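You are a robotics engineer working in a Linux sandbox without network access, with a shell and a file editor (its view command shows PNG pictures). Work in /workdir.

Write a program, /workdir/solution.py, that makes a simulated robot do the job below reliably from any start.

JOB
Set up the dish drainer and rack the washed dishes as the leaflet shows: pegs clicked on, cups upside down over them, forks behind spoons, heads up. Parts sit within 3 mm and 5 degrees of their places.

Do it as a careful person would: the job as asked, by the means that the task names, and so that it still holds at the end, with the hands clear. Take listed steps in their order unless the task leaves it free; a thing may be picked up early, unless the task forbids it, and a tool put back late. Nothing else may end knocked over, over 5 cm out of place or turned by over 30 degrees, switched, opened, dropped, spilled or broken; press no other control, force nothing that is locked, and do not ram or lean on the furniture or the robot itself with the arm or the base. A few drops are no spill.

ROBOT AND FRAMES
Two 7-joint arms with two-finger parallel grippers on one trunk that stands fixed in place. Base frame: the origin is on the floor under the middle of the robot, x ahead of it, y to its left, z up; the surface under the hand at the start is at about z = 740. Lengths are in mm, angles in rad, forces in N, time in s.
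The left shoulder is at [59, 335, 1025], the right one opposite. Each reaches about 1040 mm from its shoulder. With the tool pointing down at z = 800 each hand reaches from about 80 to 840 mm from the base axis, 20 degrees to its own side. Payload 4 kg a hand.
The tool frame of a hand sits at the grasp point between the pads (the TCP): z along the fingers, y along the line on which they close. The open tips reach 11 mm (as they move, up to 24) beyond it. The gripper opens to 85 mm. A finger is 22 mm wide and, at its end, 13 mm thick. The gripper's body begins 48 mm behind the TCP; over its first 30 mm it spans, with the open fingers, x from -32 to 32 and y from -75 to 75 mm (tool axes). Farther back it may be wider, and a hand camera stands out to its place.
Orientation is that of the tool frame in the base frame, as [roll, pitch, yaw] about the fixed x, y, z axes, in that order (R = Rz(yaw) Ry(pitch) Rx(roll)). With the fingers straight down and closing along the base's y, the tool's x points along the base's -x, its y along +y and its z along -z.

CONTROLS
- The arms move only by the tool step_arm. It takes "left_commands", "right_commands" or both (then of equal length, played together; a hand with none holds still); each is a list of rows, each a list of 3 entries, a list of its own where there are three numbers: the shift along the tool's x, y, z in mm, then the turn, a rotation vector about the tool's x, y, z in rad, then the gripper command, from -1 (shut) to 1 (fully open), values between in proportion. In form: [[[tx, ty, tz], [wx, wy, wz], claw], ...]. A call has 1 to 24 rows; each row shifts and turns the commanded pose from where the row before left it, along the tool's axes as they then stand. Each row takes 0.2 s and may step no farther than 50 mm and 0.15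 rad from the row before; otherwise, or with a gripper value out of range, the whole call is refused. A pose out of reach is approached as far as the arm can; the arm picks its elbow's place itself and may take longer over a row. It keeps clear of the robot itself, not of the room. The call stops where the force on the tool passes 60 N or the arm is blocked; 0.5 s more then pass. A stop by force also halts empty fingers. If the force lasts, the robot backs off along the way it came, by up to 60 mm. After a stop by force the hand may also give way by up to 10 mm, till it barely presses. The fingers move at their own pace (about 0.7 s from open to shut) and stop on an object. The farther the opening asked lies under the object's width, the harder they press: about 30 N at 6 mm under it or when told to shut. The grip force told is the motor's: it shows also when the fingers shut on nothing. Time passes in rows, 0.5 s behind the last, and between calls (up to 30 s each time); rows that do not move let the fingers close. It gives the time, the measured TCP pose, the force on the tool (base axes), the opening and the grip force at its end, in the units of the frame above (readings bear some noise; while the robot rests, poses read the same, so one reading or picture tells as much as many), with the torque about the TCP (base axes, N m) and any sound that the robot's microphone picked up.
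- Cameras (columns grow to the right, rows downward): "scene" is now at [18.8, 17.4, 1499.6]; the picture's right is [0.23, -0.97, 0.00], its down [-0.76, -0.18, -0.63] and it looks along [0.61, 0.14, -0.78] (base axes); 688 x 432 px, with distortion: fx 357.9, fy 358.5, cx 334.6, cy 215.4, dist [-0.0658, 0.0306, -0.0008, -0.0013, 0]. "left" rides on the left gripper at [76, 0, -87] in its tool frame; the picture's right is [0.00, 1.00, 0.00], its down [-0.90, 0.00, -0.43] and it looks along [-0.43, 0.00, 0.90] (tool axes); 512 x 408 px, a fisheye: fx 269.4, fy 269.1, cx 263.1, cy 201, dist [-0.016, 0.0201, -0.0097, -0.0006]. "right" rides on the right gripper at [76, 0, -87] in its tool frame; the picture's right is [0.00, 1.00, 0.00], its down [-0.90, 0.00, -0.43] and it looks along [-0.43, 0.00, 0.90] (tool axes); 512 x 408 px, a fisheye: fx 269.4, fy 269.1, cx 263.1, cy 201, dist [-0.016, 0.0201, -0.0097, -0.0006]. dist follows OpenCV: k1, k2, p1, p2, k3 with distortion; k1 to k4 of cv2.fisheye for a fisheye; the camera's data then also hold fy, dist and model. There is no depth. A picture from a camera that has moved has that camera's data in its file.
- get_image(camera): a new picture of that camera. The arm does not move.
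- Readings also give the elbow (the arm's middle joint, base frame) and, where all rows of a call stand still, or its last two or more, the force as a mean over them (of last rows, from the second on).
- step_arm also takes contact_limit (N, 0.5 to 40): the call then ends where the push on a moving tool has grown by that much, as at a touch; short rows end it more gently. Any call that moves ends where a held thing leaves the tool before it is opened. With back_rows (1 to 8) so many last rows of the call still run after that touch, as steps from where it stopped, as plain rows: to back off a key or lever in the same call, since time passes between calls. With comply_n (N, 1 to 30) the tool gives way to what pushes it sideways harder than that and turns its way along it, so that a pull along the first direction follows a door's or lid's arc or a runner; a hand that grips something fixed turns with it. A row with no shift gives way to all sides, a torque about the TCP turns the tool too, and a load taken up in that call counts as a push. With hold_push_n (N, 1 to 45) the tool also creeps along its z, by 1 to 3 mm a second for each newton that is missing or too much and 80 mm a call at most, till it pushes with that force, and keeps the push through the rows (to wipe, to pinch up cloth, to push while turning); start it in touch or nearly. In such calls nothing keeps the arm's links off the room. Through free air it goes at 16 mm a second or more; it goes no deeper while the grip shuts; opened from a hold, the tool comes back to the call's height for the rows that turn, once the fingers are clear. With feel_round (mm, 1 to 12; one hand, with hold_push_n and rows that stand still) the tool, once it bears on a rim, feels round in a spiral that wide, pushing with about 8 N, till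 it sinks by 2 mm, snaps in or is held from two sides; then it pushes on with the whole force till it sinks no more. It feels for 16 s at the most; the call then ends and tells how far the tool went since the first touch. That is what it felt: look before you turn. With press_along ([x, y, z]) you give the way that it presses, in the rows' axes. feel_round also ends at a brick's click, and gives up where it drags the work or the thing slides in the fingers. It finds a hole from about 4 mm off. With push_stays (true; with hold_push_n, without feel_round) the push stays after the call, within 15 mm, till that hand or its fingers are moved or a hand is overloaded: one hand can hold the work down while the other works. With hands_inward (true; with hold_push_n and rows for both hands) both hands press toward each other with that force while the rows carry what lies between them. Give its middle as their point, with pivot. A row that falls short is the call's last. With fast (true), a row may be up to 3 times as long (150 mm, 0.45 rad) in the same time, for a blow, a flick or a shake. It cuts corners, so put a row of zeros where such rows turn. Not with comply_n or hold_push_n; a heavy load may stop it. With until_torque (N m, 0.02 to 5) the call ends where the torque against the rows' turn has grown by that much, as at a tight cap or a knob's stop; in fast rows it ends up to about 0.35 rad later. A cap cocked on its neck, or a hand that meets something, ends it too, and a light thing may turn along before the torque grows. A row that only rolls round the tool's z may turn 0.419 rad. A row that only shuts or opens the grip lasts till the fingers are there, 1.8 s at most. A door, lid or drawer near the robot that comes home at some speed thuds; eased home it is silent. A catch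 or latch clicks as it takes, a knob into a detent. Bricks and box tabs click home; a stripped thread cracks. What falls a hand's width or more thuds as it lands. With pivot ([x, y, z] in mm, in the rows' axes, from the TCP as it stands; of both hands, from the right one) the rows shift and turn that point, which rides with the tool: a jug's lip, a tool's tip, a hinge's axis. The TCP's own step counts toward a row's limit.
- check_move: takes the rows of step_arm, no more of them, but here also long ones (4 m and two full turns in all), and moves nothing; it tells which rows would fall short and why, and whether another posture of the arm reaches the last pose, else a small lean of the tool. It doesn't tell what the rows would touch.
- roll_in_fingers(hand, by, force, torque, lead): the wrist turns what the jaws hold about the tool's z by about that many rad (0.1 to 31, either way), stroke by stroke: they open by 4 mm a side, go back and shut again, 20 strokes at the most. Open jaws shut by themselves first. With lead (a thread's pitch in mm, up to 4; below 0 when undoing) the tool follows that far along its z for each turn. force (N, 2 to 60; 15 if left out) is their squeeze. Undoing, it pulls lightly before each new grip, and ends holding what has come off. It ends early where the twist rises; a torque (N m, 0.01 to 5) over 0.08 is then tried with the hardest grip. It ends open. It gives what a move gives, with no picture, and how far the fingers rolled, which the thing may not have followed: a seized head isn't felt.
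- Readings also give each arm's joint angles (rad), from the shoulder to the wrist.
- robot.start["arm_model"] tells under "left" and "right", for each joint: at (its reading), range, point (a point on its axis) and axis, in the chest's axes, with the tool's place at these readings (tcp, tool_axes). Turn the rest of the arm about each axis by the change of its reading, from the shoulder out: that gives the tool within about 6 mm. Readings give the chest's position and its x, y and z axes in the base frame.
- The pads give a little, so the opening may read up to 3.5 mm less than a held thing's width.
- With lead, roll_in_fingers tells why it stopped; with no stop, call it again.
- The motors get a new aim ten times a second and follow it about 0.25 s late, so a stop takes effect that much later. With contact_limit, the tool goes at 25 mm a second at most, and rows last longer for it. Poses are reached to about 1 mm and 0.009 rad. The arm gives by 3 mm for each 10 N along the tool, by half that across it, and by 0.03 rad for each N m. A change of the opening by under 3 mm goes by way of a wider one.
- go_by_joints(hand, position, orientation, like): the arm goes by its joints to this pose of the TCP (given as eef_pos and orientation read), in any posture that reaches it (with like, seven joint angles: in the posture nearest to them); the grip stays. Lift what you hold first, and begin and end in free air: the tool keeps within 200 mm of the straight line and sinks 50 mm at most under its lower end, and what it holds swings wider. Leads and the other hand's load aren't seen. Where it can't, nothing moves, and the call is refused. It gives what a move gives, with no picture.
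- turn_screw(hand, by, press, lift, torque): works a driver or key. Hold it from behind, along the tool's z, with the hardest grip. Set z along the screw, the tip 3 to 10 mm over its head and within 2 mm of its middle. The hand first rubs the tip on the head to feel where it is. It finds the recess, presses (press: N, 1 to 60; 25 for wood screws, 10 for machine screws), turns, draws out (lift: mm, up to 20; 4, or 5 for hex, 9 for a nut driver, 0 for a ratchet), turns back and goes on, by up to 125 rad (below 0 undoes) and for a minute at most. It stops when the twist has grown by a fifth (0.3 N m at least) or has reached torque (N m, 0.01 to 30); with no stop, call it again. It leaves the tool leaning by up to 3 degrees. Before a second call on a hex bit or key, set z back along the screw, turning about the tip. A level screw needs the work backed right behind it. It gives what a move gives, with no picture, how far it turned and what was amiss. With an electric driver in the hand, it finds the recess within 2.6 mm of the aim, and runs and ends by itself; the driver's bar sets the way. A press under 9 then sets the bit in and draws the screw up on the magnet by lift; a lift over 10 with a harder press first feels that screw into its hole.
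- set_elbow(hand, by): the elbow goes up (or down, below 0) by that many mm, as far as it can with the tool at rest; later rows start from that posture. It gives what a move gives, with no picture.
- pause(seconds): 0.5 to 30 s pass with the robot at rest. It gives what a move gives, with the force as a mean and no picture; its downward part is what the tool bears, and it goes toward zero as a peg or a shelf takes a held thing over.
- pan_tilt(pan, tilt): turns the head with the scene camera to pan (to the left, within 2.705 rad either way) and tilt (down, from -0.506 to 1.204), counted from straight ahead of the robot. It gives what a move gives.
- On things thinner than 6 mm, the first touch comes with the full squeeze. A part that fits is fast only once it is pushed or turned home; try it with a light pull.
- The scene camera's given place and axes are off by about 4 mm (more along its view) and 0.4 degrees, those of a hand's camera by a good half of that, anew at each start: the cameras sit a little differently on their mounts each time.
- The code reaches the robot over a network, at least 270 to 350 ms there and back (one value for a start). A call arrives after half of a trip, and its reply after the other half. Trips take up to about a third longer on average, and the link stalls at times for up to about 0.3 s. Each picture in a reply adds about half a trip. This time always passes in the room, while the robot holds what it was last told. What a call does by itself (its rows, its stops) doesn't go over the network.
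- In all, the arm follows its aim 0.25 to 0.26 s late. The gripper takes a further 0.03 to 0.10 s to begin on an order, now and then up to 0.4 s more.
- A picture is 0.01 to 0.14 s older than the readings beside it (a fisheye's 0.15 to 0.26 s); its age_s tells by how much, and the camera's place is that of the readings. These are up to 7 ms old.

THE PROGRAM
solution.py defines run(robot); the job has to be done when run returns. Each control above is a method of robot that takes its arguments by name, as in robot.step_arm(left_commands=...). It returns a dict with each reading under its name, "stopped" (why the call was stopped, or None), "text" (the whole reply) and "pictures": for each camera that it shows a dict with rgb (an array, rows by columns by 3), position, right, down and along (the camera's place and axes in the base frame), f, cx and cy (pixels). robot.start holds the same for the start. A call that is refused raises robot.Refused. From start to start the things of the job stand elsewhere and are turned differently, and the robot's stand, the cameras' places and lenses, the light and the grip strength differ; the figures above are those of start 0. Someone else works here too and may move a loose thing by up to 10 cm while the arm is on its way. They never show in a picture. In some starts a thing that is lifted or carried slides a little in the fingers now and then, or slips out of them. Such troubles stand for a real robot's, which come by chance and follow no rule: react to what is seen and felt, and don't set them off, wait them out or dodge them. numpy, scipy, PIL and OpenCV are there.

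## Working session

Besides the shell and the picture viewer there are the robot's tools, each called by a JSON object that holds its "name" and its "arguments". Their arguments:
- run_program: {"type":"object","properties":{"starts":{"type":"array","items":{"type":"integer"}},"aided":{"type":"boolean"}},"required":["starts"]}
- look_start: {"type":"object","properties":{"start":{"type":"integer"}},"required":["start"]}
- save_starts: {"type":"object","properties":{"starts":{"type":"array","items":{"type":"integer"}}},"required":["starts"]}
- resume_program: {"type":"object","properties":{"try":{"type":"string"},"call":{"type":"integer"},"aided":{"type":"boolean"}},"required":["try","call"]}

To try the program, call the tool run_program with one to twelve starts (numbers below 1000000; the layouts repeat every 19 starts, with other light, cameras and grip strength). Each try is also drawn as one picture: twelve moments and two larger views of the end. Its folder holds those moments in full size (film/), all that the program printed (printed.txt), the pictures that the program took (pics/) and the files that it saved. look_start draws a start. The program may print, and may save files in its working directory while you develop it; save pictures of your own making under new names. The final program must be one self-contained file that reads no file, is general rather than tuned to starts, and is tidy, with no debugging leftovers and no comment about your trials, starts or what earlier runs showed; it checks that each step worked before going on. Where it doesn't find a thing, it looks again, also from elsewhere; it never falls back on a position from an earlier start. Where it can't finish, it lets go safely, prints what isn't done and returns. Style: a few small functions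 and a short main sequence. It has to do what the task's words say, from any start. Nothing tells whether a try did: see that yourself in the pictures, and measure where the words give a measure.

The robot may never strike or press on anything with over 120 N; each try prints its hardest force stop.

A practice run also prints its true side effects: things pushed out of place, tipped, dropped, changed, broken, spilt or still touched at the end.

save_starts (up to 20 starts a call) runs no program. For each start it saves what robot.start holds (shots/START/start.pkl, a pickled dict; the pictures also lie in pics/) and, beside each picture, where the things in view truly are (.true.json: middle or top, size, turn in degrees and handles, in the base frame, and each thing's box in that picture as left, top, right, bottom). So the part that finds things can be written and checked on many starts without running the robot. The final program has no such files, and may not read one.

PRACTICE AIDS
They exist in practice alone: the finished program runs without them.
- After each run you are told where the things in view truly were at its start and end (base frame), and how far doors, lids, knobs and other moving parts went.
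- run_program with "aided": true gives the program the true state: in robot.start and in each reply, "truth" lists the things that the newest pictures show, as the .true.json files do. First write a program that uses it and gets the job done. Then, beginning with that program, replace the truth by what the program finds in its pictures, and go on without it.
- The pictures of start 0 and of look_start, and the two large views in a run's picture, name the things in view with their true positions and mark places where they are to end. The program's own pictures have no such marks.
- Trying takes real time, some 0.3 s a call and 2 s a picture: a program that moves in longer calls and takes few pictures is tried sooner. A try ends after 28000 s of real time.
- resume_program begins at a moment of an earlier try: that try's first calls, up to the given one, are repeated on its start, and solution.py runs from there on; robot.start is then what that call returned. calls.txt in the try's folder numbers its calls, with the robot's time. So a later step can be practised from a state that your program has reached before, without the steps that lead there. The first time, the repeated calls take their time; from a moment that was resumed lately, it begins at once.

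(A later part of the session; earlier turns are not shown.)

```bash
cd /workdir; grep -nE "cell|TRUTH|!!|PLAN|STOP|FALLEN|head\?" runs/040_start45/log.txt | cut -c1-190 | awk '!/ cell /||c++<400' | grep -v "match 0.[0-4]" | head -90
```

```text
11:[43 157s] PLAN cutlery holder@[ 627. -216.  779.] right grasp 2 cost 0.3  None 2s
23:[68 205s] PLAN fork@[ 330. -243.  758.] right grasp 2 cost 7.9  None 2s
28:[82 234s]   head? fork 0.91 0.75
33:[99 270s]   cell fork [-0.9 -0.7 -0.   0.   0.  -0. ] mid [-0.9 -0.7] match 0.69 view 0.45 0.9s
34:[99 270s]   TRUTH fork [ 0.6 -0.9] t0
36:[99 270s] PLAN fork@[ 337. -413.  758.] right grasp 2 cost 7.9  None 1s
41:[111 298s]   head? fork 0.91 0.73
46:[128 336s]   cell fork [-0.5 -0.5 -0.1 -0.  -6.  -0. ] mid [-8.7 -0.5] match 0.66 view 0.47 1.0s
47:[128 336s]   TRUTH fork [-8.5  0.1] t6
50:[143 356s]   cell fork [-2.6 -0.1 -0.   0.  -0.   0. ] mid [-2.6 -0.1] match 0.81 view 0.52 1.0s
51:[143 356s]   TRUTH fork [-0.5  0.3] t0
53:[143 356s] PLAN fork@[ 334. -372.  758.] right grasp 2 cost 8.2  None 0s
58:[157 390s]   head? fork 0.91 0.70
63:[174 432s]   cell fork [-2.7 -0.9 -0.  -0.  -0.  -0. ] mid [-2.7 -0.9] match 0.70 view 0.44 1.2s
64:[174 432s]   TRUTH fork [-0.5 -0.4] t0
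66:[174 432s] PLAN spoon@[ 331. -288.  758.] right grasp 2 cost 7.3  None 1s
71:[188 463s]   head? spoon 0.65 0.94
76:[205 496s]   cell spoon [ 1.5 -0.3  0.2  0.  -7.1  0. ] mid [-8.  -0.3] match 0.63 view 0.46 1.2s
77:[205 496s]   TRUTH spoon [-7.8  0.1] t7
78:[205 496s] !! Trying again: lost on purpose. fit ((0.43), (0.55))
85:[218 554s]   cell fork [-3.9 -0.1 -0.3  0.  -3.5  0. ] mid [-8.6 -0.1] match 0.51 view 0.46 3.4s
86:[218 554s]   cell spoon [-2.6 -0.2 -0.2  0.  -4.6 -0. ] mid [-8.7 -0.2] match 0.66 view 0.40 3.1s
88:[218 554s]   cell spoon [-7.   0.1  1.1  7.2 11.6  0.3] mid [ 8.4 -9.5] match 0.57 view 0.39 3.9s
89:[218 554s]   cell fork [-3.  -0.2  0.6  0.  11.5 -0. ] mid [12.5 -0.2] match 0.50 view 0.40 2.2s
93:[218 554s] PLAN spoon@[ 333. -329.  758.] right grasp 2 cost 8.0  None 1s
98:[231 586s]   head? spoon 0.72 0.95
103:[249 630s]   cell spoon [-0.1  0.1 -0.  -0.  -0.  -0. ] mid [-0.1  0.1] match 0.67 view 0.44 2.1s
104:[249 630s]   TRUTH spoon [-0.9  0.5] t0
106:[249 630s] PLAN spoon@[ 340. -455.  758.] right grasp 2 cost 8.8  None 1s
111:[263 665s]   head? spoon 0.67 0.93
116:[282 710s]   cell spoon [1.6 0.2 0.  0.  0.  0. ] mid [1.6 0.2] match 0.64 view 0.41 3.2s
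117:[282 710s]   TRUTH none
```

```bash
cd /workdir; for s in 39 29; do echo == $s; awk '/PLAN fork/{f=1} f' runs/040_start$s/log.txt | grep -vE "review|  host|  head |checkpoint" | awk '/ cell /{l=$0; next} /TRUTH/{print l} {print}' | cut -c1-200 | head -60; done
```

```text
== 39
[65 202s] PLAN fork@[ 374. -165.  758.] right grasp 2 cost 6.6  None 2s
[76 229s]   closed 12.0 of 11.4 slide [ 0.1  0.   0.  -0.  -0.3  0. ] F [-0.6  0.7  0.6]
[78 231s]   load [-0.   0.1  0.   0.   0.   0. ] match 0.67 view 0.55 open 12.0
[78 231s]   head? fork 0.87 0.70
[82 242s]   load [-0.   0.1  0.  -0.   0.   0. ] match 0.74 view 0.53 open 12.0
[91 261s]   seat True calls 4 to [-1.2  1.8 -1.1] 0.3deg F [0.  0.3 0.6]
[97 267s]   cell fork [-2.5  0.9 -0.3  0.  -4.9  0. ] mid [-9.   0.9] match 0.72 view 0.46 1.0s
[97 267s]   TRUTH fork [-8.9  1.4] t5
[102 277s]   closed 11.7 of 11.4 slide [-0.2  0.  -0.2  0.  -0.2  0. ] F [-0.1 -0.1  0.2]
[106 282s]   seat True calls 4 to [ 0.1  0.5 -0.7] 0.3deg F [0.3 0.5 0.7]
[111 287s]   cell fork [ 0.6 -0.2  0.   0.  -0.   0. ] mid [ 0.6 -0.2] match 0.68 view 0.48 1.0s
[111 287s]   TRUTH fork [0.1 0.2] t0
[111 287s] PLAN fork@[ 399. -291.  758.] right grasp 0 cost 6.5  None 1s
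[122 314s]   closed 12.0 of 11.4 slide [-0.7 -0.  -0.  -0.   0.   0. ] F [-0.5  0.6  1.2]
[124 316s]   load [0. 0. 0. 0. 0. 0.] match 0.63 view 0.55 open 12.0
[124 316s]   head? fork 0.91 0.71
[128 328s]   load [-0.  0.  0.  0.  0.  0.] match 0.58 view 0.55 open 12.0
[137 346s]   seat True calls 4 to [ 0.6  0.2 -0.8] 0.3deg F [-0.8 -0.2  0.9]
[143 352s]   cell fork [-0.5  0.  -0.1  0.  -6.6  0. ] mid [-9.4  0. ] match 0.65 view 0.47 1.0s
[143 352s]   TRUTH fork [-8.7  0.6] t6
[149 363s]   closed 11.8 of 11.4 slide [ 0.1  0.   0.2  0.  -0.4 -0. ] F [ 0.4 -0.1 -0.7]
[151 366s]   seat True calls 2 to [-0.3 -1.3 -0.3] 0.2deg F [ 0.3 -0.6  0. ]
[156 371s]   cell fork [ 0.5 -1.5  0.   0.  -0.   0. ] mid [ 0.5 -1.5] match 0.61 view 0.47 1.0s
[156 371s]   TRUTH fork [-0.7 -1.5] t0
[156 371s] PLAN fork@[ 406. -333.  758.] right grasp 0 cost 6.6  None 1s
[167 398s]   closed 11.9 of 11.4 slide [-0.2 -0.  -0.   0.  -0.  -0. ] F [ 0.2  0.6 -0.2]
[169 399s]   load [ 0.   0.1  0.  -0.   0.  -0. ] match 0.77 view 0.52 open 11.9
[169 399s]   head? fork 0.88 0.65
[173 411s]   load [-0.   0.1 -0.  -0.   0.1 -0. ] match 0.66 view 0.49 open 11.9
[182 430s]   seat True calls 4 to [ 0.1  0.6 -1.4] 0.3deg F [0.2 0.4 1. ]
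[188 436s]   cell fork [-1.4  0.  -0.  -0.  -0.   0. ] mid [-1.4  0. ] match 0.68 view 0.47 1.4s
[188 436s]   TRUTH fork [-1.5 -0.2] t0
[188 436s] !! Trying again: lost on purpose. fit ((0.93), (0.48))
[188 436s] CLEAR [(None, 85.3, ([ 200. ,  559.6, 1080.4])), (None, 17.8, ([ 599.1, -109.3,  886. ]))]
[201 478s] FALLEN fork near [657. -38. 770.] -> ('spoon@[761. -22. 750.]', 'up', [-0.0, 1.0, 0.06]) 15s
[201 478s] survey 23 51s
[208 535s] FALLEN fork near [761. -22. 770.] -> ('spoon@[761. -79. 751.]', 'up', [-0.0, 1.0, 0.05]) 23s
[208 535s] FALLEN fork near [761. -22. 770.] -> None 14s
[214 586s] FALLEN fork near [ 391. -251.  770.] -> ('spoon@[ 416. -373.  758.]', 'up', [-1.0, 0.0, 0.0]) 13s
[214 586s] FALLEN fork near [ 391. -251.  770.] -> ('spoon@[ 390. -250.  758.]', 'up', [-1.0, 0.0, 0.0]) 12s
[214 586s] FALLEN fork near [ 391. -251.  770.] -> ('spoon@[ 382. -209.  758.]', 'up', [-1.0, 0.0, 0.0]) 12s
[214 586s] !! Trying again: nothing can be taken to the next place. fit ((0.93), (0.98))
[214 586s] CLEAR [(None, 85.3, ([ 199.8,  559.8, 1080.2])), (None, 84.8, ([ 436.9, -237.9,  986.2]))]
[220 629s] survey 23 4s
[226 650s] FALLEN fork near [ 382. -209.  770.] -> ('spoon@[ 390. -250.  758.]', 'up', [-1.0, 0.0, 0.0]) 11s
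[226 650s] FALLEN fork near [ 382. -209.  770.] -> ('spoon@[ 382. -209.  758.]', 'up', [-1.0, 0.0, 0.0]) 12s
[226 650s] FALLEN fork near [ 382. -209.  770.] -> ('spoon@[ 416. -374.  758.]', 'up', [-1.0, 0.0, 0.0]) 17s
[226 650s] FALLEN fork near [ 382. -209.  770.] -> ('fork@[488.  29. 759.]', 'up', [0.0, 1.0, 0.02]) 17s
[226 650s] PLAN fork@[488.  29. 759.] left grasp 6 cost 27.6 stop None 5s
[230 696s] !! Trying again: no room for the left hand at the fork. fit ((0.93), (0.98))
[230 696s] CLEAR [(None, 17.9, ([489. ,  14.7, 854.1])), (None, 84.8, ([ 199.8, -560. , 1079.8]))]
[242 735s] FALLEN fork near [489.  30. 770.] -> ('spoon@[489.  59. 754.]', 'up', [-0.0, 1.0, 0.01]) 13s
[242 735s] survey 23 36s
[248 766s] FALLEN fork near [489.  59. 770.] -> ('fork@[489.  53. 755.]', 'up', [-0.0, 1.0, 0.04]) 13s
[248 766s] FALLEN fork near [489.  59. 770.] -> ('spoon@[570. -80. 756.]', 'up', [-0.0, 1.0, 0.02]) 12s
[248 766s] FALLEN fork near [489.  59. 770.] -> ('spoon@[485. 139. 753.]', 'up', [-0.0, 1.0, -0.0]) 16s
[248 766s] FALLEN fork near [489.  59. 770.] -> ('fork@[611. 238. 760.]', 'up', [-0.0, 0.99, -0.11]) 18s
[248 766s] PLAN fork@[611. 238. 760.] left grasp 7 cost 28.8 stop None 5s
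[258 818s] !! Trying again: the fingers missed the fork. fit ((0.93), (0.98))
[258 818s] CLEAR [(None, 0.0, ([639.8, 243.1, 785.5])), (None, 84.8, ([ 199.9, -560. , 1079.9]))]
== 29
[64 196s] PLAN fork@[ 512. -250.  758.] right grasp 2 cost 6.1  None 1s
[78 226s]   closed 12.1 of 11.4 slide [ 0.4  0.  -0.6 -0.   0.1  0. ] F [0.2 0.8 0.8]
[80 228s]   load [-0.   0.  -0.  -0.   0.1 -0.1] match 0.82 view 0.69 open 12.1
[80 228s]   head? fork 0.90 0.72
[84 239s]   load [-0.  0.  0. -0.  0. -0.] match 0.70 view 0.69 open 12.1
[92 255s]   seat True calls 3 to [0.5 0.2 0.2] 0.4deg F [0.  0.1 0.9]
[98 262s]   cell fork [-0.4 -0.  -0.   0.  -0.   0. ] mid [-0.4 -0. ] match 0.75 view 0.44 0.9s
[98 262s]   TRUTH fork [-0.3  0.3] t0
[98 262s] PLAN fork@[ 498. -418.  758.] right grasp 0 cost 6.1  None 1s
[109 290s]   closed 12.1 of 11.4 slide [ 0.3 -0.   0.6  0.  -0.1 -0. ] F [-0.3 -0.3  0.1]
[111 291s]   load [ 0.   0.  -0.   0.  -0.   0.1] match 0.70 view 0.69 open 12.1
[111 291s]   head? fork 0.85 0.71
[115 302s]   load [ 0.   0.1  0.   0.  -0.   0. ] match 0.64 view 0.69 open 12.1
[122 317s]   seat True calls 2 to [1.8 0.3 0.1] 0.2deg F [ 0.3 -0.5  0.7]
[128 324s]   cell fork [-1.4  0.3 -0.2  0.  -6.1  0. ] mid [-9.7  0.3] match 0.74 view 0.51 0.9s
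[128 324s]   TRUTH fork [-9.4  0.3] t7
[133 333s]   closed 11.9 of 11.4 slide [ 0.1  0.   0.6  0.  -0.1  0. ] F [-0.6 -0.8 -0.7]
[135 336s]   seat True calls 2 to [-0.2  0.5 -0.5] 0.4deg F [0.7 0.1 0.6]
[140 341s]   cell fork [-0.5  0.3 -0.   0.  -0.  -0. ] mid [-0.5  0.3] match 0.74 view 0.51 0.9s
[140 341s]   TRUTH fork [0.6 0.6] t0
[140 341s] PLAN fork@[ 501. -377.  758.] right grasp 0 cost 6.1  None 1s
[152 368s]   closed 12.1 of 11.4 slide [-0.5 -0.   0.2  0.  -0.  -0. ] F [ 0.6 -0.4 -0.2]
[154 370s]   load [-0.  0. -0.  0.  0.  0.] match 0.84 view 0.70 open 12.1
[154 370s]   head? fork 0.89 0.73
[158 381s]   load [-0.  0.  0.  0.  0.  0.] match 0.65 view 0.69 open 12.1
[165 397s]   seat True calls 2 to [-0.7  0.   0.7] 0.3deg F [0.1 0.7 0.1]
[171 403s]   cell fork [-2.1 -0.6 -0.   0.  -0.   0. ] mid [-2.1 -0.6] match 0.76 view 0.47 1.1s
[171 403s]   TRUTH fork [-1.5 -0.2] t0
[171 403s] PLAN spoon@[ 494. -459.  758.] right grasp 0 cost 6.3  None 1s
[184 433s]   closed 11.8 of 11.4 slide [ 0.1 -0.   0.5 -0.  -0.3 -0. ] F [0.  0.5 0.5]
[186 434s]   load [-0.  0. -0.  0.  0. -0.] match 0.89 view 0.67 open 11.8
[186 434s]   head? spoon 0.69 0.90
[190 446s]   load [ 0. -0.  0.  0.  0.  0.] match 0.74 view 0.67 open 11.8
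[198 462s]   seat True calls 3 to [0.2 0.3 1.5] 0.4deg F [-1.3  0.1  0.8]
[204 469s]   cell spoon [-3.7  0.1 -0.4 -0.  -4.4  0. ] mid [-9.6  0.1] match 0.76 view 0.46 1.5s
[204 469s]   TRUTH none
[204 469s] !! Trying again: lost on purpose. fit ((0.81), (0.43))
[204 469s] CLEAR [(None, 85.1, ([ 199.8,  560.3, 1080. ])), (None, 18.0, ([ 621.4, -111. ,  887.8]))]
[218 519s] FALLEN fork near [677. -42. 770.] -> ('spoon@[ 630. -151.  756.]', 'up', [-0.0, 1.0, -0.01]) 23s
[218 519s] survey 23 67s
[218 519s] PLAN none 18s
[218 519s] PLAN spoon@[ 509. -294.  758.] right grasp 0 cost 6.4  None 1s
[229 569s]   closed 12.1 of 11.4 slide [ 0.2 -0.   0.5 -0.   0.  -0. ] F [ 0.5 -0.1  0.4]
[231 571s]   load [-0.1  0.  -0.  -0.   0.  -0. ] match 0.90 view 0.67 open 12.1
[231 571s]   head? spoon 0.72 0.94
[235 584s]   load [ 0.  0.  0. -0. -0. -0.] match 0.74 view 0.66 open 12.1
[242 600s]   seat True calls 2 to [-0.8 -0.5  1.6] 0.2deg F [-1.2 -0.3  1.4]
[248 606s]   cell spoon [ 3.7 -0.6  0.  -0.   0.   0. ] mid [ 3.7 -0.6] match 0.58 view 0.41 2.1s
[248 606s]   TRUTH spoon [ 2.2 -0.4] t3
[254 617s]   closed 11.9 of 11.4 slide [ 0.   0.  -0.2 -0.  -0.   0. ] F [-1.5  0.7 -0.3]
[258 623s]   seat True calls 4 to [-0.1 -0.1 -0.2] 0.5deg F [ 1.2 -1.2  0.9]
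[263 628s]   cell spoon [ 1.1  0.1 -0.1 -0.   4.9  0. ] mid [7.7 0.1] match 0.64 view 0.43 1.4s
[263 628s]   TRUTH spoon [ 1.2 -0.4] t4
[271 642s]   closed 12.0 of 11.4 slide [-0.1  0.   0.2 -0.  -0.1 -0. ] F [ 0.3 -0.5 -0.4]
[273 645s]   seat True calls 2 to [0.9 0.9 0.2] 0.2deg F [-0.2 -0.1  0.2]
[278 650s]   cell spoon [ 3.6  0.4  0.  -0.   0.   0. ] mid [3.6 0.4] match 0.59 view 0.47 1.1s
[278 650s]   TRUTH spoon [-3.8  0.5] t0
[283 659s]   closed 12.2 of 11.4 slide [-0.8  0.  -0.1  0.  -0.  -0. ] F [ 0.4 -1.2  0.3]
[286 663s]   seat True calls 3 to [ 0.4 -0.   0.6] 0.3deg F [ 0.9 -0.8  0.1]
[291 669s]   cell spoon [-3.4 -0.  -0.2  0.  -2.6  0. ] mid [-6.9 -0. ] match 0.75 view 0.47 1.9s
```

```bash
cd /workdir; grep -E "^\[201 " runs/040_start39/log.txt | cut -c1-170; grep -E "^\[218 " runs/040_start29/log.txt | cut -c1-170; echo; awk '/lost on purpose/{f=1} f' runs/040_start23/log.txt | grep -vE "  host|  head |checkpoint" | cut -c1-170 | head -50
```

```text
[201 478s]   review cup:-
[201 478s]   cell fork [-0.4 -0.1 -0.  -0.   0.   0. ] mid [-0.4 -0.1] match 0.55 view 0.47 1.8s
[201 478s]   cell spoon [-1.7  1.5  0.   0.  -0.   0. ] mid [-1.7  1.5] match 0.59 view 0.41 2.0s
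[201 478s]   cell fork [-3.8  1.7  0.6 -0.  11.1 -0. ] mid [11.   1.7] match 0.48 view 0.36 1.4s
[201 478s]   cell spoon [-6.3 -0.2  1.1 -7.3 11.7 -0.4] mid [9.4 9.5] match 0.47 view 0.32 1.4s
[201 478s]   cell fork [-3.2 -1.1  0.4 -0.   8.2  0. ] mid [ 7.9 -1.1] match 0.42 view 0.41 1.3s
[201 478s]   cell spoon [-3.6 -1.6  0.7 -9.9  8.2  0. ] mid [ 7.4 11.6] match 0.45 view 0.38 1.3s
[201 478s]   cell fork [-6.5  2.7  0.7 -5.3 11.4 -0.5] mid [8.8 9.8] match 0.39 view 0.36 1.6s
[201 478s]   cell spoon [-0.7  1.2 -0.  -5.5  6.2 -0.1] mid [7.6 8.6] match 0.43 view 0.38 1.3s
[201 478s] FALLEN fork near [657. -38. 770.] -> ('spoon@[761. -22. 750.]', 'up', [-0.0, 1.0, 0.06]) 15s
[201 478s] survey 23 51s
[218 519s]   review cup:1.5 peg:1.0 peg:0.6
[218 519s]   cell fork [-2.5  0.3 -0.2 -0.  -4.5 -0. ] mid [-8.5  0.3] match 0.44 view 0.46 1.9s
[218 519s]   cell spoon [-3.1  0.1 -0.3 -0.  -4.1  0. ] mid [-8.6  0.1] match 0.61 view 0.41 1.6s
[218 519s]   cell fork [ 5.1 -0.2 -0.6  7.2  4.8 -0.1] mid [11.5 -9.9] match 0.58 view 0.42 1.8s
[218 519s]   cell spoon [-5.6 -1.1  0.6  7.3  8.9  0.2] mid [  6.3 -10.8] match 0.45 view 0.32 1.4s
[218 519s]   cell fork [ 4.7 -0.8 -0.5  0.   5.  -0. ] mid [11.4 -0.8] match 0.54 view 0.47 1.6s
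[218 519s]   cell spoon [ 4.8  1.7 -0.8 -7.3  4.9  0.1] mid [11.3 11.6] match 0.45 view 0.36 1.8s
[218 519s] FALLEN fork near [677. -42. 770.] -> ('spoon@[ 630. -151.  756.]', 'up', [-0.0, 1.0, -0.01]) 23s
[218 519s] survey 23 67s
[218 519s] PLAN none 18s
[218 519s] PLAN spoon@[ 509. -294.  758.] right grasp 0 cost 6.4  None 1s

[171 382s] !! Trying again: lost on purpose. fit ((0.62), (0.38))
[171 382s] CLEAR [(None, 85.2, ([ 200. ,  560.3, 1080.1])), (None, 18.2, ([590.4, -20.6, 893. ]))]
[177 401s]   review plate:- plate:- plate:- plate:- cup:- cup:- cup:- fork:- spoon:- spoon:- spoon:- peg:- peg:- peg:- peg:- plate:- cup:-
[179 410s]   review cup:1.6
[181 418s]   review cup:1.3
[183 424s]   review cup:0.7
[183 424s]   cell fork [ 2.6 -0.1 -0.3  0.   5.   0. ] mid [ 9.3 -0.1] match 0.59 view 0.42 1.5s
[183 424s]   cell spoon [-3.1  0.2  0.4 -7.5  8.9 -0.2] mid [ 8.8 10.3] match 0.55 view 0.37 1.1s
[183 424s]   cell fork [-1.1 -1.   0.5 -9.5  9.7 -0.1] mid [11.7 11.6] match 0.40 view 0.43 1.2s
[183 424s]   cell spoon [ 3.6  0.3 -0.3 -0.   3.8 -0. ] mid [8.7 0.3] match 0.34 view 0.36 1.2s
[183 424s]   cell fork [-4.  -2.5  0.3  5.9  9.9  0.3] mid [  9.3 -10.4] match 0.36 view 0.42 1.2s
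[183 424s]   cell spoon [-1.3 -0.9  0.1  6.7  8.4  0.2] mid [10.  -9.8] match 0.40 view 0.37 1.1s
[183 424s]   cell fork [-1.6  1.8 -0.  -7.4  8.8 -0.2] mid [10.1 11.6] match 0.42 view 0.45 1.1s
[183 424s]   cell spoon [ 1.7  1.7 -0.2  0.   6.9  0. ] mid [11.   1.7] match 0.39 view 0.40 1.1s
[183 424s]   cell fork [ 1.2  1.4 -0.3 -7.5  5.3  0.1] mid [ 8.4 11.5] match 0.30 view 0.45 1.2s
[183 424s]   cell spoon [-4.7  0.2  0.7 -0.  10.2 -0. ] mid [8.9 0.2] match 0.31 view 0.35 1.2s
[183 424s] FALLEN fork near [658.  46. 770.] -> ('spoon@[786. 108. 749.]', 'up', [-0.0, 1.0, 0.03]) 11s
[183 424s] survey 23 46s
[183 424s] PLAN fork@[ 427. -157.  758.] right grasp 13 cost 15.5 stop None 3s
[187 465s]   review fork:2.2 spoon:0.9 peg:0.4 spoon:0.4 peg:0.4 cup:- cup:-
[189 468s]   review fork:0.2 spoon:0.4 peg:0.1 spoon:1.3 peg:0.2 cup:- cup:-
[193 477s]   closed 11.7 of 11.4 slide [-0.1 -0.   0.4 -0.   0.   0. ] F [-0.3 -0.9 -0.1]
[195 479s]   load [-0.   0.1  0.  -0.   0.   0.1] match 0.73 view 0.66 open 11.7
[195 479s]   head? fork 0.78 0.59
[199 485s]   load [-0.  0.  0. -0.  0. -0.] match 0.77 view 0.66 open 11.7
[201 487s]   load [-0.  0.  0. -0.  0. -0.] match 0.76 view 0.66 open 11.7
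[204 494s] CLEAR [(None, 85.2, ([ 200.6,  559.6, 1080. ])), (None, 16.8, ([ 409.2, -287.1,  823.5]))]
[211 507s]   review plate:- plate:- plate:- plate:- cup:- cup:- cup:- spoon:- spoon:- spoon:- peg:- peg:- peg:- peg:- plate:- cup:- spoon:17.1!
[213 516s]   review cup:1.1 cup:1.9 spoon:- spoon:- spoon:- peg:-
[215 525s]   review cup:0.5 cup:1.2 spoon:1.1 spoon:- spoon:- peg:-
[217 530s]   review cup:0.4 cup:0.7 spoon:0.4 spoon:- spoon:- peg:-
[217 530s]   multi spoon:ok spoon:ok spoon:ok
[217 530s] FALLEN fork near [ 447. -282.  770.] -> ('fork@[ 446. -282.  758.]', 'up', [-1.0, 0.0, 0.0]) 23s
[222 562s]   review
[226 577s]   review
[228 585s]   review
[228 585s] FALLEN fork near [794. 117. 770.] -> ('spoon@[699. 113. 755.]', 'up', [0.0, 1.0, 0.05]) 15s
[228 585s] survey 23 119s
[228 585s] PLAN fork@[ 446. -282.  758.] right grasp 2 cost 6.6  None 1s
[232 618s]   review fork:1.1 spoon:0.9 spoon:1.0 spoon:0.9 cup:- cup:-
[234 622s]   review fork:1.4 spoon:- spoon:1.0 spoon:1.1 cup:- cup:-
[239 632s]   closed 12.2 of 11.4 slide [-0.6  0.   0.4 -0.  -0.3  0. ] F [0.8 0.  0. ]
[241 633s]   load [-0.   0.1  0.   0.   0.   0.1] match 0.78 view 0.54 open 12.2
[241 633s]   head? fork 0.91 0.72
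[245 646s]   load [-0.   0.1  0.  -0.   0.   0. ] match 0.76 view 0.53 open 12.2
[252 662s]   seat True calls 2 to [ 0.1 -0.3 -0.9] 0.2deg F [-0.3 -0.3  0.8]
[258 668s]   cell fork [ 2.5 -0.7 -0.  -0.   0.   0. ] mid [ 2.5 -0.7] match 0.64 view 0.47 1.1s
[258 668s]   TRUTH fork [ 1.  -0.8] t4
[261 688s]   review
[265 702s]   review
```

```bash
cd /workdir; ls runs/040_start39/p0{19,20}*.pkl; cat dev/show.py; python dev/show.py 040 39 189-201
```

```text
runs/040_start39/p0195.pkl
runs/040_start39/p0197.pkl
runs/040_start39/p0199.pkl
runs/040_start39/p0201.pkl
runs/040_start39/p0203.pkl
runs/040_start39/p0206.pkl
runs/040_start39/p0208.pkl
from lib import *
run=glob.glob(f'runs/{int(sys.argv[1]):03d}_*')
run=[r for r in run if len(run)==1 or r.endswith('start'+sys.argv[2])][0]
args=sys.argv[2+(len(glob.glob(run[:8]+'*'))>1):]
files=sorted(glob.glob(run+'/p0*.pkl')+glob.glob(run+'/p1*.pkl'))
if len(args)==1 and '-' in args[0]:
    lo,hi=map(int,args[0].split('-')); files=[f for f in files if lo<=int(f[-8:-4])<=hi]
else: files=[f for f in files if str(int(f[-8:-4])) in args]
ims=[]; s=2 if len(files)<=1 else 1.4 if len(files)<=4 else 1
for f in files:
    p=shot(f); im=overlay(p,[t for t in p.things if t.kind not in (LEAFLET,REST)],s,spacing=4)
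    im=cv2.resize(im,(int(512*s),int(408*s)))
    cv2.putText(im,f[-8:-4]+' '+p.rec['side']+' '+' '.join(w for w in p.rec['where'] if w!='g'),(5,18),0,.55,(255,255,0),2); ims.append(im)
save('out/a.png',grid(ims,min(len(ims),2 if len(ims)<=4 else 3 if len(ims)<=9 else 4)))
```

View /workdir/out/a.png

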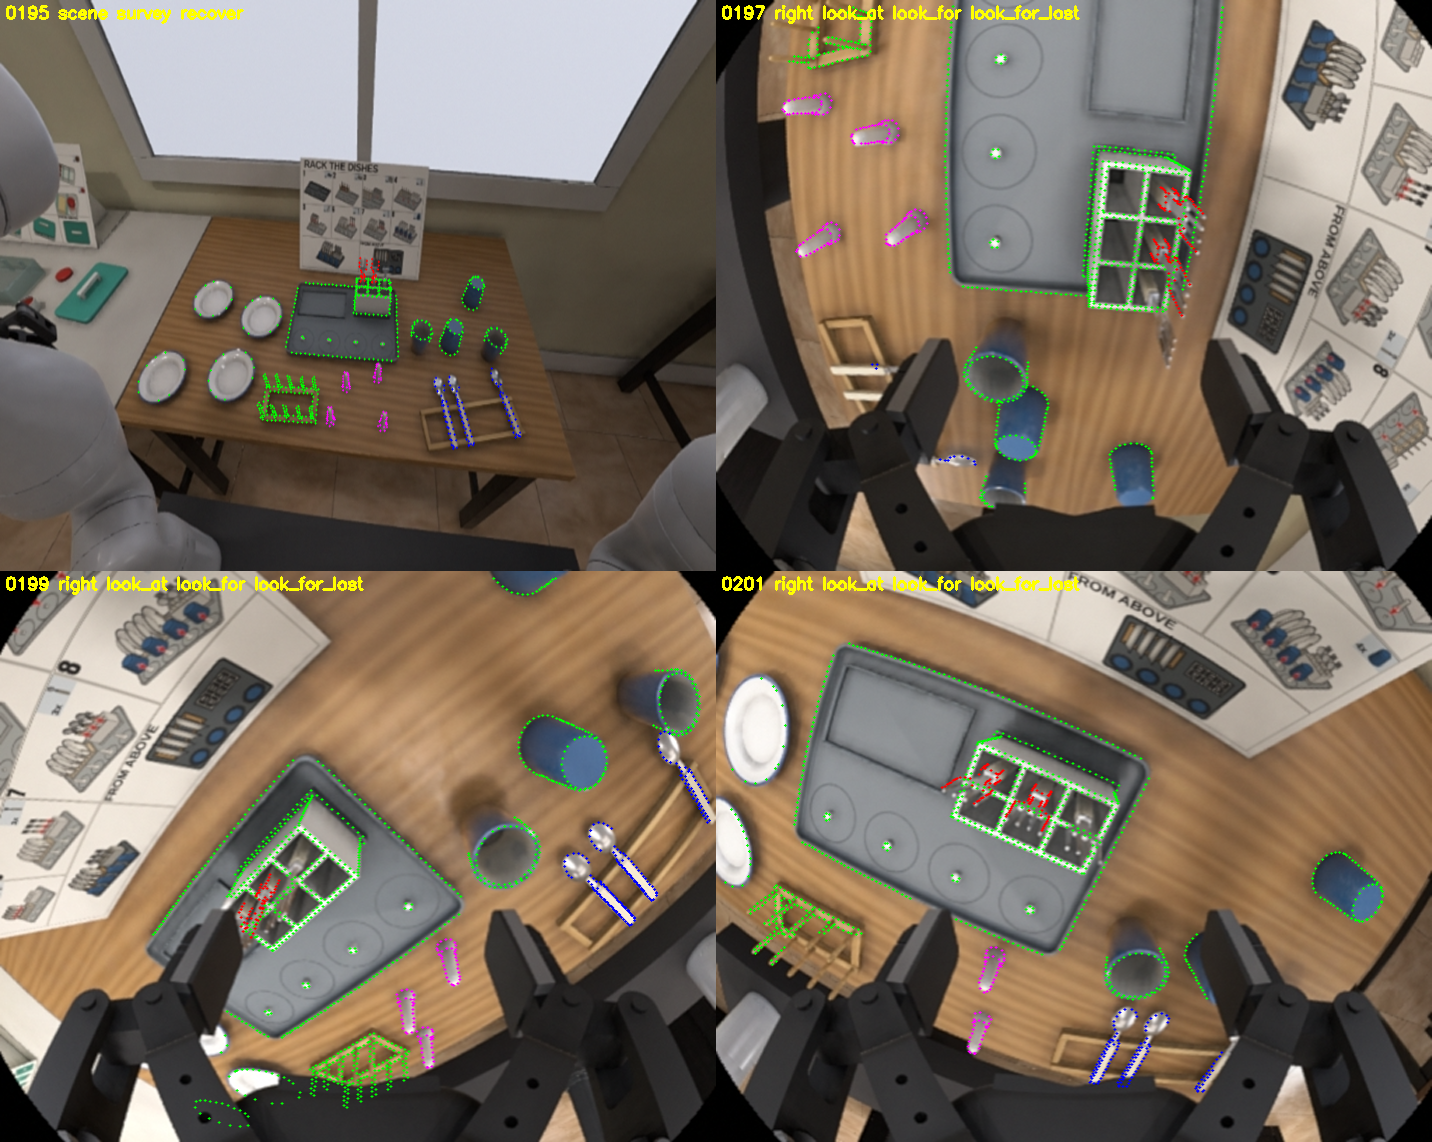

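```bash
cd /workdir; for s in 29 23 45; do echo == $s; grep -E -B1 "TRUTH" runs/040_start$s/log.txt | grep -v "^--" | paste - - | sed -E 's/\[[0-9]+ [0-9]+s\]   TRUTH/ T/' | cut -c1-170; done; echo; awk '/^\[291/{f=1} f' runs/040_start29/log.txt | grep -E "!!|PLAN|FALLEN|closed|STOP|~|load" | cut -c1-170 | head -40
```

```text
== 29
[98 262s]   cell fork [-0.4 -0.  -0.   0.  -0.   0. ] mid [-0.4 -0. ] match 0.75 view 0.44 0.9s	 T fork [-0.3  0.3] t0
[128 324s]   cell fork [-1.4  0.3 -0.2  0.  -6.1  0. ] mid [-9.7  0.3] match 0.74 view 0.51 0.9s	 T fork [-9.4  0.3] t7
[140 341s]   cell fork [-0.5  0.3 -0.   0.  -0.  -0. ] mid [-0.5  0.3] match 0.74 view 0.51 0.9s	 T fork [0.6 0.6] t0
[171 403s]   cell fork [-2.1 -0.6 -0.   0.  -0.   0. ] mid [-2.1 -0.6] match 0.76 view 0.47 1.1s	 T fork [-1.5 -0.2] t0
[204 469s]   cell spoon [-3.7  0.1 -0.4 -0.  -4.4  0. ] mid [-9.6  0.1] match 0.76 view 0.46 1.5s	 T none
[248 606s]   cell spoon [ 3.7 -0.6  0.  -0.   0.   0. ] mid [ 3.7 -0.6] match 0.58 view 0.41 2.1s	 T spoon [ 2.2 -0.4] t3
[263 628s]   cell spoon [ 1.1  0.1 -0.1 -0.   4.9  0. ] mid [7.7 0.1] match 0.64 view 0.43 1.4s	 T spoon [ 1.2 -0.4] t4
[278 650s]   cell spoon [ 3.6  0.4  0.  -0.   0.   0. ] mid [3.6 0.4] match 0.59 view 0.47 1.1s	 T spoon [-3.8  0.5] t0
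[291 669s]   cell spoon [-3.4 -0.  -0.2  0.  -2.6  0. ] mid [-6.9 -0. ] match 0.75 view 0.47 1.9s	 T spoon [-8.8  0.3] t3
[305 690s]   cell spoon [-1.2 -0.   0.  -0.   0.  -0. ] mid [-1.2 -0. ] match 0.65 view 0.43 2.9s	 T spoon [-2.8  0.5] t0
[483 1377s]   cell spoon [ 0.1  0.7 -0.1 -7.4 -6.4  0. ] mid [-8.5 10.6] match 0.22 view 0.37 1.6s	 T none
== 23
[97 262s]   cell fork [ 1.7  0.5  0.3 -0.  -8.9 -0. ] mid [-10.1   0.5] match 0.73 view 0.45 0.9s	 T fork [-8.3  0.4] t9
[111 281s]   cell fork [-0.5 -1.9 -0.   0.  -0.  -0. ] mid [-0.5 -1.9] match 0.72 view 0.52 0.9s	 T fork [ 0.9 -2. ] t0
[142 342s]   cell fork [ 0.3 -0.9 -0.   0.   5.9  0. ] mid [ 8.2 -0.9] match 0.70 view 0.45 0.9s	 T fork [ 8.  -1.4] t6
[157 363s]   cell fork [-2.3 -0.1 -0.3  0.  -5.7  0. ] mid [-9.9 -0.1] match 0.64 view 0.47 1.1s	 T fork [-9.1 -0.5] t6
[171 382s]   cell fork [ 2.8 -0.6 -0.3  0.   4.  -0. ] mid [ 8.2 -0.6] match 0.73 view 0.47 0.9s	 T fork [ 8.  -0.4] t5
[258 668s]   cell fork [ 2.5 -0.7 -0.  -0.   0.   0. ] mid [ 2.5 -0.7] match 0.64 view 0.47 1.1s	 T fork [ 1.  -0.8] t4
[402 1284s]   cell spoon [-1.4 -0.6 -0.1  0.  -4.5  0. ] mid [-7.4 -0.6] match 0.68 view 0.42 1.2s	 T spoon [-6.9 -0.3] t4
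[417 1305s]   cell spoon [ 0.3  0.5  0.  -0.   0.   0. ] mid [0.3 0.5] match 0.72 view 0.44 1.5s	 T spoon [-0.   1.1] t0
== 45
[99 270s]   cell fork [-0.9 -0.7 -0.   0.   0.  -0. ] mid [-0.9 -0.7] match 0.69 view 0.45 0.9s	 T fork [ 0.6 -0.9] t0
[128 336s]   cell fork [-0.5 -0.5 -0.1 -0.  -6.  -0. ] mid [-8.7 -0.5] match 0.66 view 0.47 1.0s	 T fork [-8.5  0.1] t6
[143 356s]   cell fork [-2.6 -0.1 -0.   0.  -0.   0. ] mid [-2.6 -0.1] match 0.81 view 0.52 1.0s	 T fork [-0.5  0.3] t0
[174 432s]   cell fork [-2.7 -0.9 -0.  -0.  -0.  -0. ] mid [-2.7 -0.9] match 0.70 view 0.44 1.2s	 T fork [-0.5 -0.4] t0
[205 496s]   cell spoon [ 1.5 -0.3  0.2  0.  -7.1  0. ] mid [-8.  -0.3] match 0.63 view 0.46 1.2s	 T spoon [-7.8  0.1] t7
[249 630s]   cell spoon [-0.1  0.1 -0.  -0.  -0.  -0. ] mid [-0.1  0.1] match 0.67 view 0.44 2.1s	 T spoon [-0.9  0.5] t0
[282 710s]   cell spoon [1.6 0.2 0.  0.  0.  0. ] mid [1.6 0.2] match 0.64 view 0.41 3.2s	 T none

[298 681s]   closed 12.0 of 11.4 slide [ 0.4  0.   0.8 -0.  -0.3  0. ] F [0.7 0.7 0.2]
[305 690s] PLAN spoon@[ 630. -151.  756.] right grasp 6 cost 25.4 stop None 8s
[316 719s]   closed 4.0 of 8 slide [ 0.6 -0.   0.5  0.   0.1 -0. ] F [ 0.2 -2.4  1. ]
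[319 722s] !! Trying again: the spoon does not sit in the fingers as it should. fit ((0.1), (0.42))
[325 735s]    ~ step_arm {} stopped in row 4 (right hand): the held thing left the tool [] (([-111.9, -180.3,   19.4]), ([ 0.2,  1.1, -2.6]))
[325 735s]    STOP right at [ 557.5 -222.4  873.3] rel [  0.5  26.7 -28.9  -0.2   0.2  -0.3] F [ 0.2  1.1 -2.6] open 0.3
[325 735s] !! Trying again: the right hand was stopped on its way. fit ((0.1), (0.42))
[337 771s] FALLEN peg near [507. -14. 770.] -> None 6s
[343 794s] FALLEN peg near [ 500. -173.  770.] -> None 5s
[349 817s] FALLEN fork near [ 505. -334.  770.] -> ('spoon@[ 505. -334.  758.]', 'up', [-1.0, 0.0, 0.0]) 18s
[349 817s] FALLEN fork near [ 505. -334.  770.] -> None 11s
[355 856s] FALLEN peg near [488. -93. 770.] -> None 7s
[361 880s] FALLEN fork near [ 571. -240.  770.] -> None 22s
[374 942s] FALLEN peg near [ 503. -178.  770.] -> None 9s
[380 970s] FALLEN fork near [ 504. -335.  770.] -> ('spoon@[ 505. -334.  758.]', 'up', [-1.0, 0.0, 0.0]) 17s
[380 970s] FALLEN fork near [ 504. -335.  770.] -> None 13s
[385 1019s]    ~ go_by_joints {}  ['heard: thud, thud, thud, thud']
[388 1028s] FALLEN fork near [ 744. -148.  770.] -> None 9s
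[396 1072s] FALLEN peg near [ 758. -201.  770.] -> None 5s
[405 1107s] FALLEN plate rack near [430. 113. 770.] -> ('plate rack@[415. 194. 778.]', 'up', [0.0, 0.0, 1.0]) 17s
[412 1149s] FALLEN peg near [423. -40. 770.] -> None 6s
[418 1174s] FALLEN cup near [ 703. -210.  770.] -> ('cup@[ 642. -219.  765.]', 'up', [-1.0, 0.0, 0.09]) 13s
[424 1208s] FALLEN fork near [626. -94. 770.] -> ('fork@[742. -73. 744.]', 'up', [-1.0, 0.0, 0.0]) 16s
[447 1311s] PLAN spoon@[ 505. -334.  758.] right grasp 0 cost 6.5  None 1s
[460 1337s]   closed 11.9 of 11.4 slide [-0.2 -0.   0.1  0.   0.1 -0. ] F [0.1 0.5 0.1]
[462 1338s]   load [ 0.   0.  -0.   0.  -0.   0.1] match 0.85 view 0.67 open 11.9
[466 1350s]   load [ 0.  -0.   0.   0.   0.   0.1] match 0.78 view 0.66 open 11.9
[483 1377s] !! Trying again: the spoon is not in its place. fit ((0.31), (0.46))
[488 1395s] !! FAILED _Cap()
[492 1400s] PLAN spoon@[687. -76. 827.] left grasp 0 cost 7.8  None 1s
[503 1426s] !! Trying again: the fingers missed the spoon. fit ((0.31), (0.46))
[519 1477s] FALLEN fork near [687. -76. 770.] -> ('spoon@[749. -77. 749.]', 'up', [-0.99, 0.0, 0.11]) 12s
[544 1583s] FALLEN peg near [ 339. -455.  770.] -> None 8s
[557 1630s] FALLEN peg near [ 298. -303.  770.] -> None 4s
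[560 1641s] PLAN none 1s
[560 1641s] PLAN none 1s
[560 1641s] !! Trying again: nothing can be taken to the next place. fit ((0.26), (0.96))
[596 1761s] FALLEN peg near [ 301. -305.  770.] -> None 4s
[599 1772s] PLAN none 2s
[599 1772s] PLAN none 2s
```

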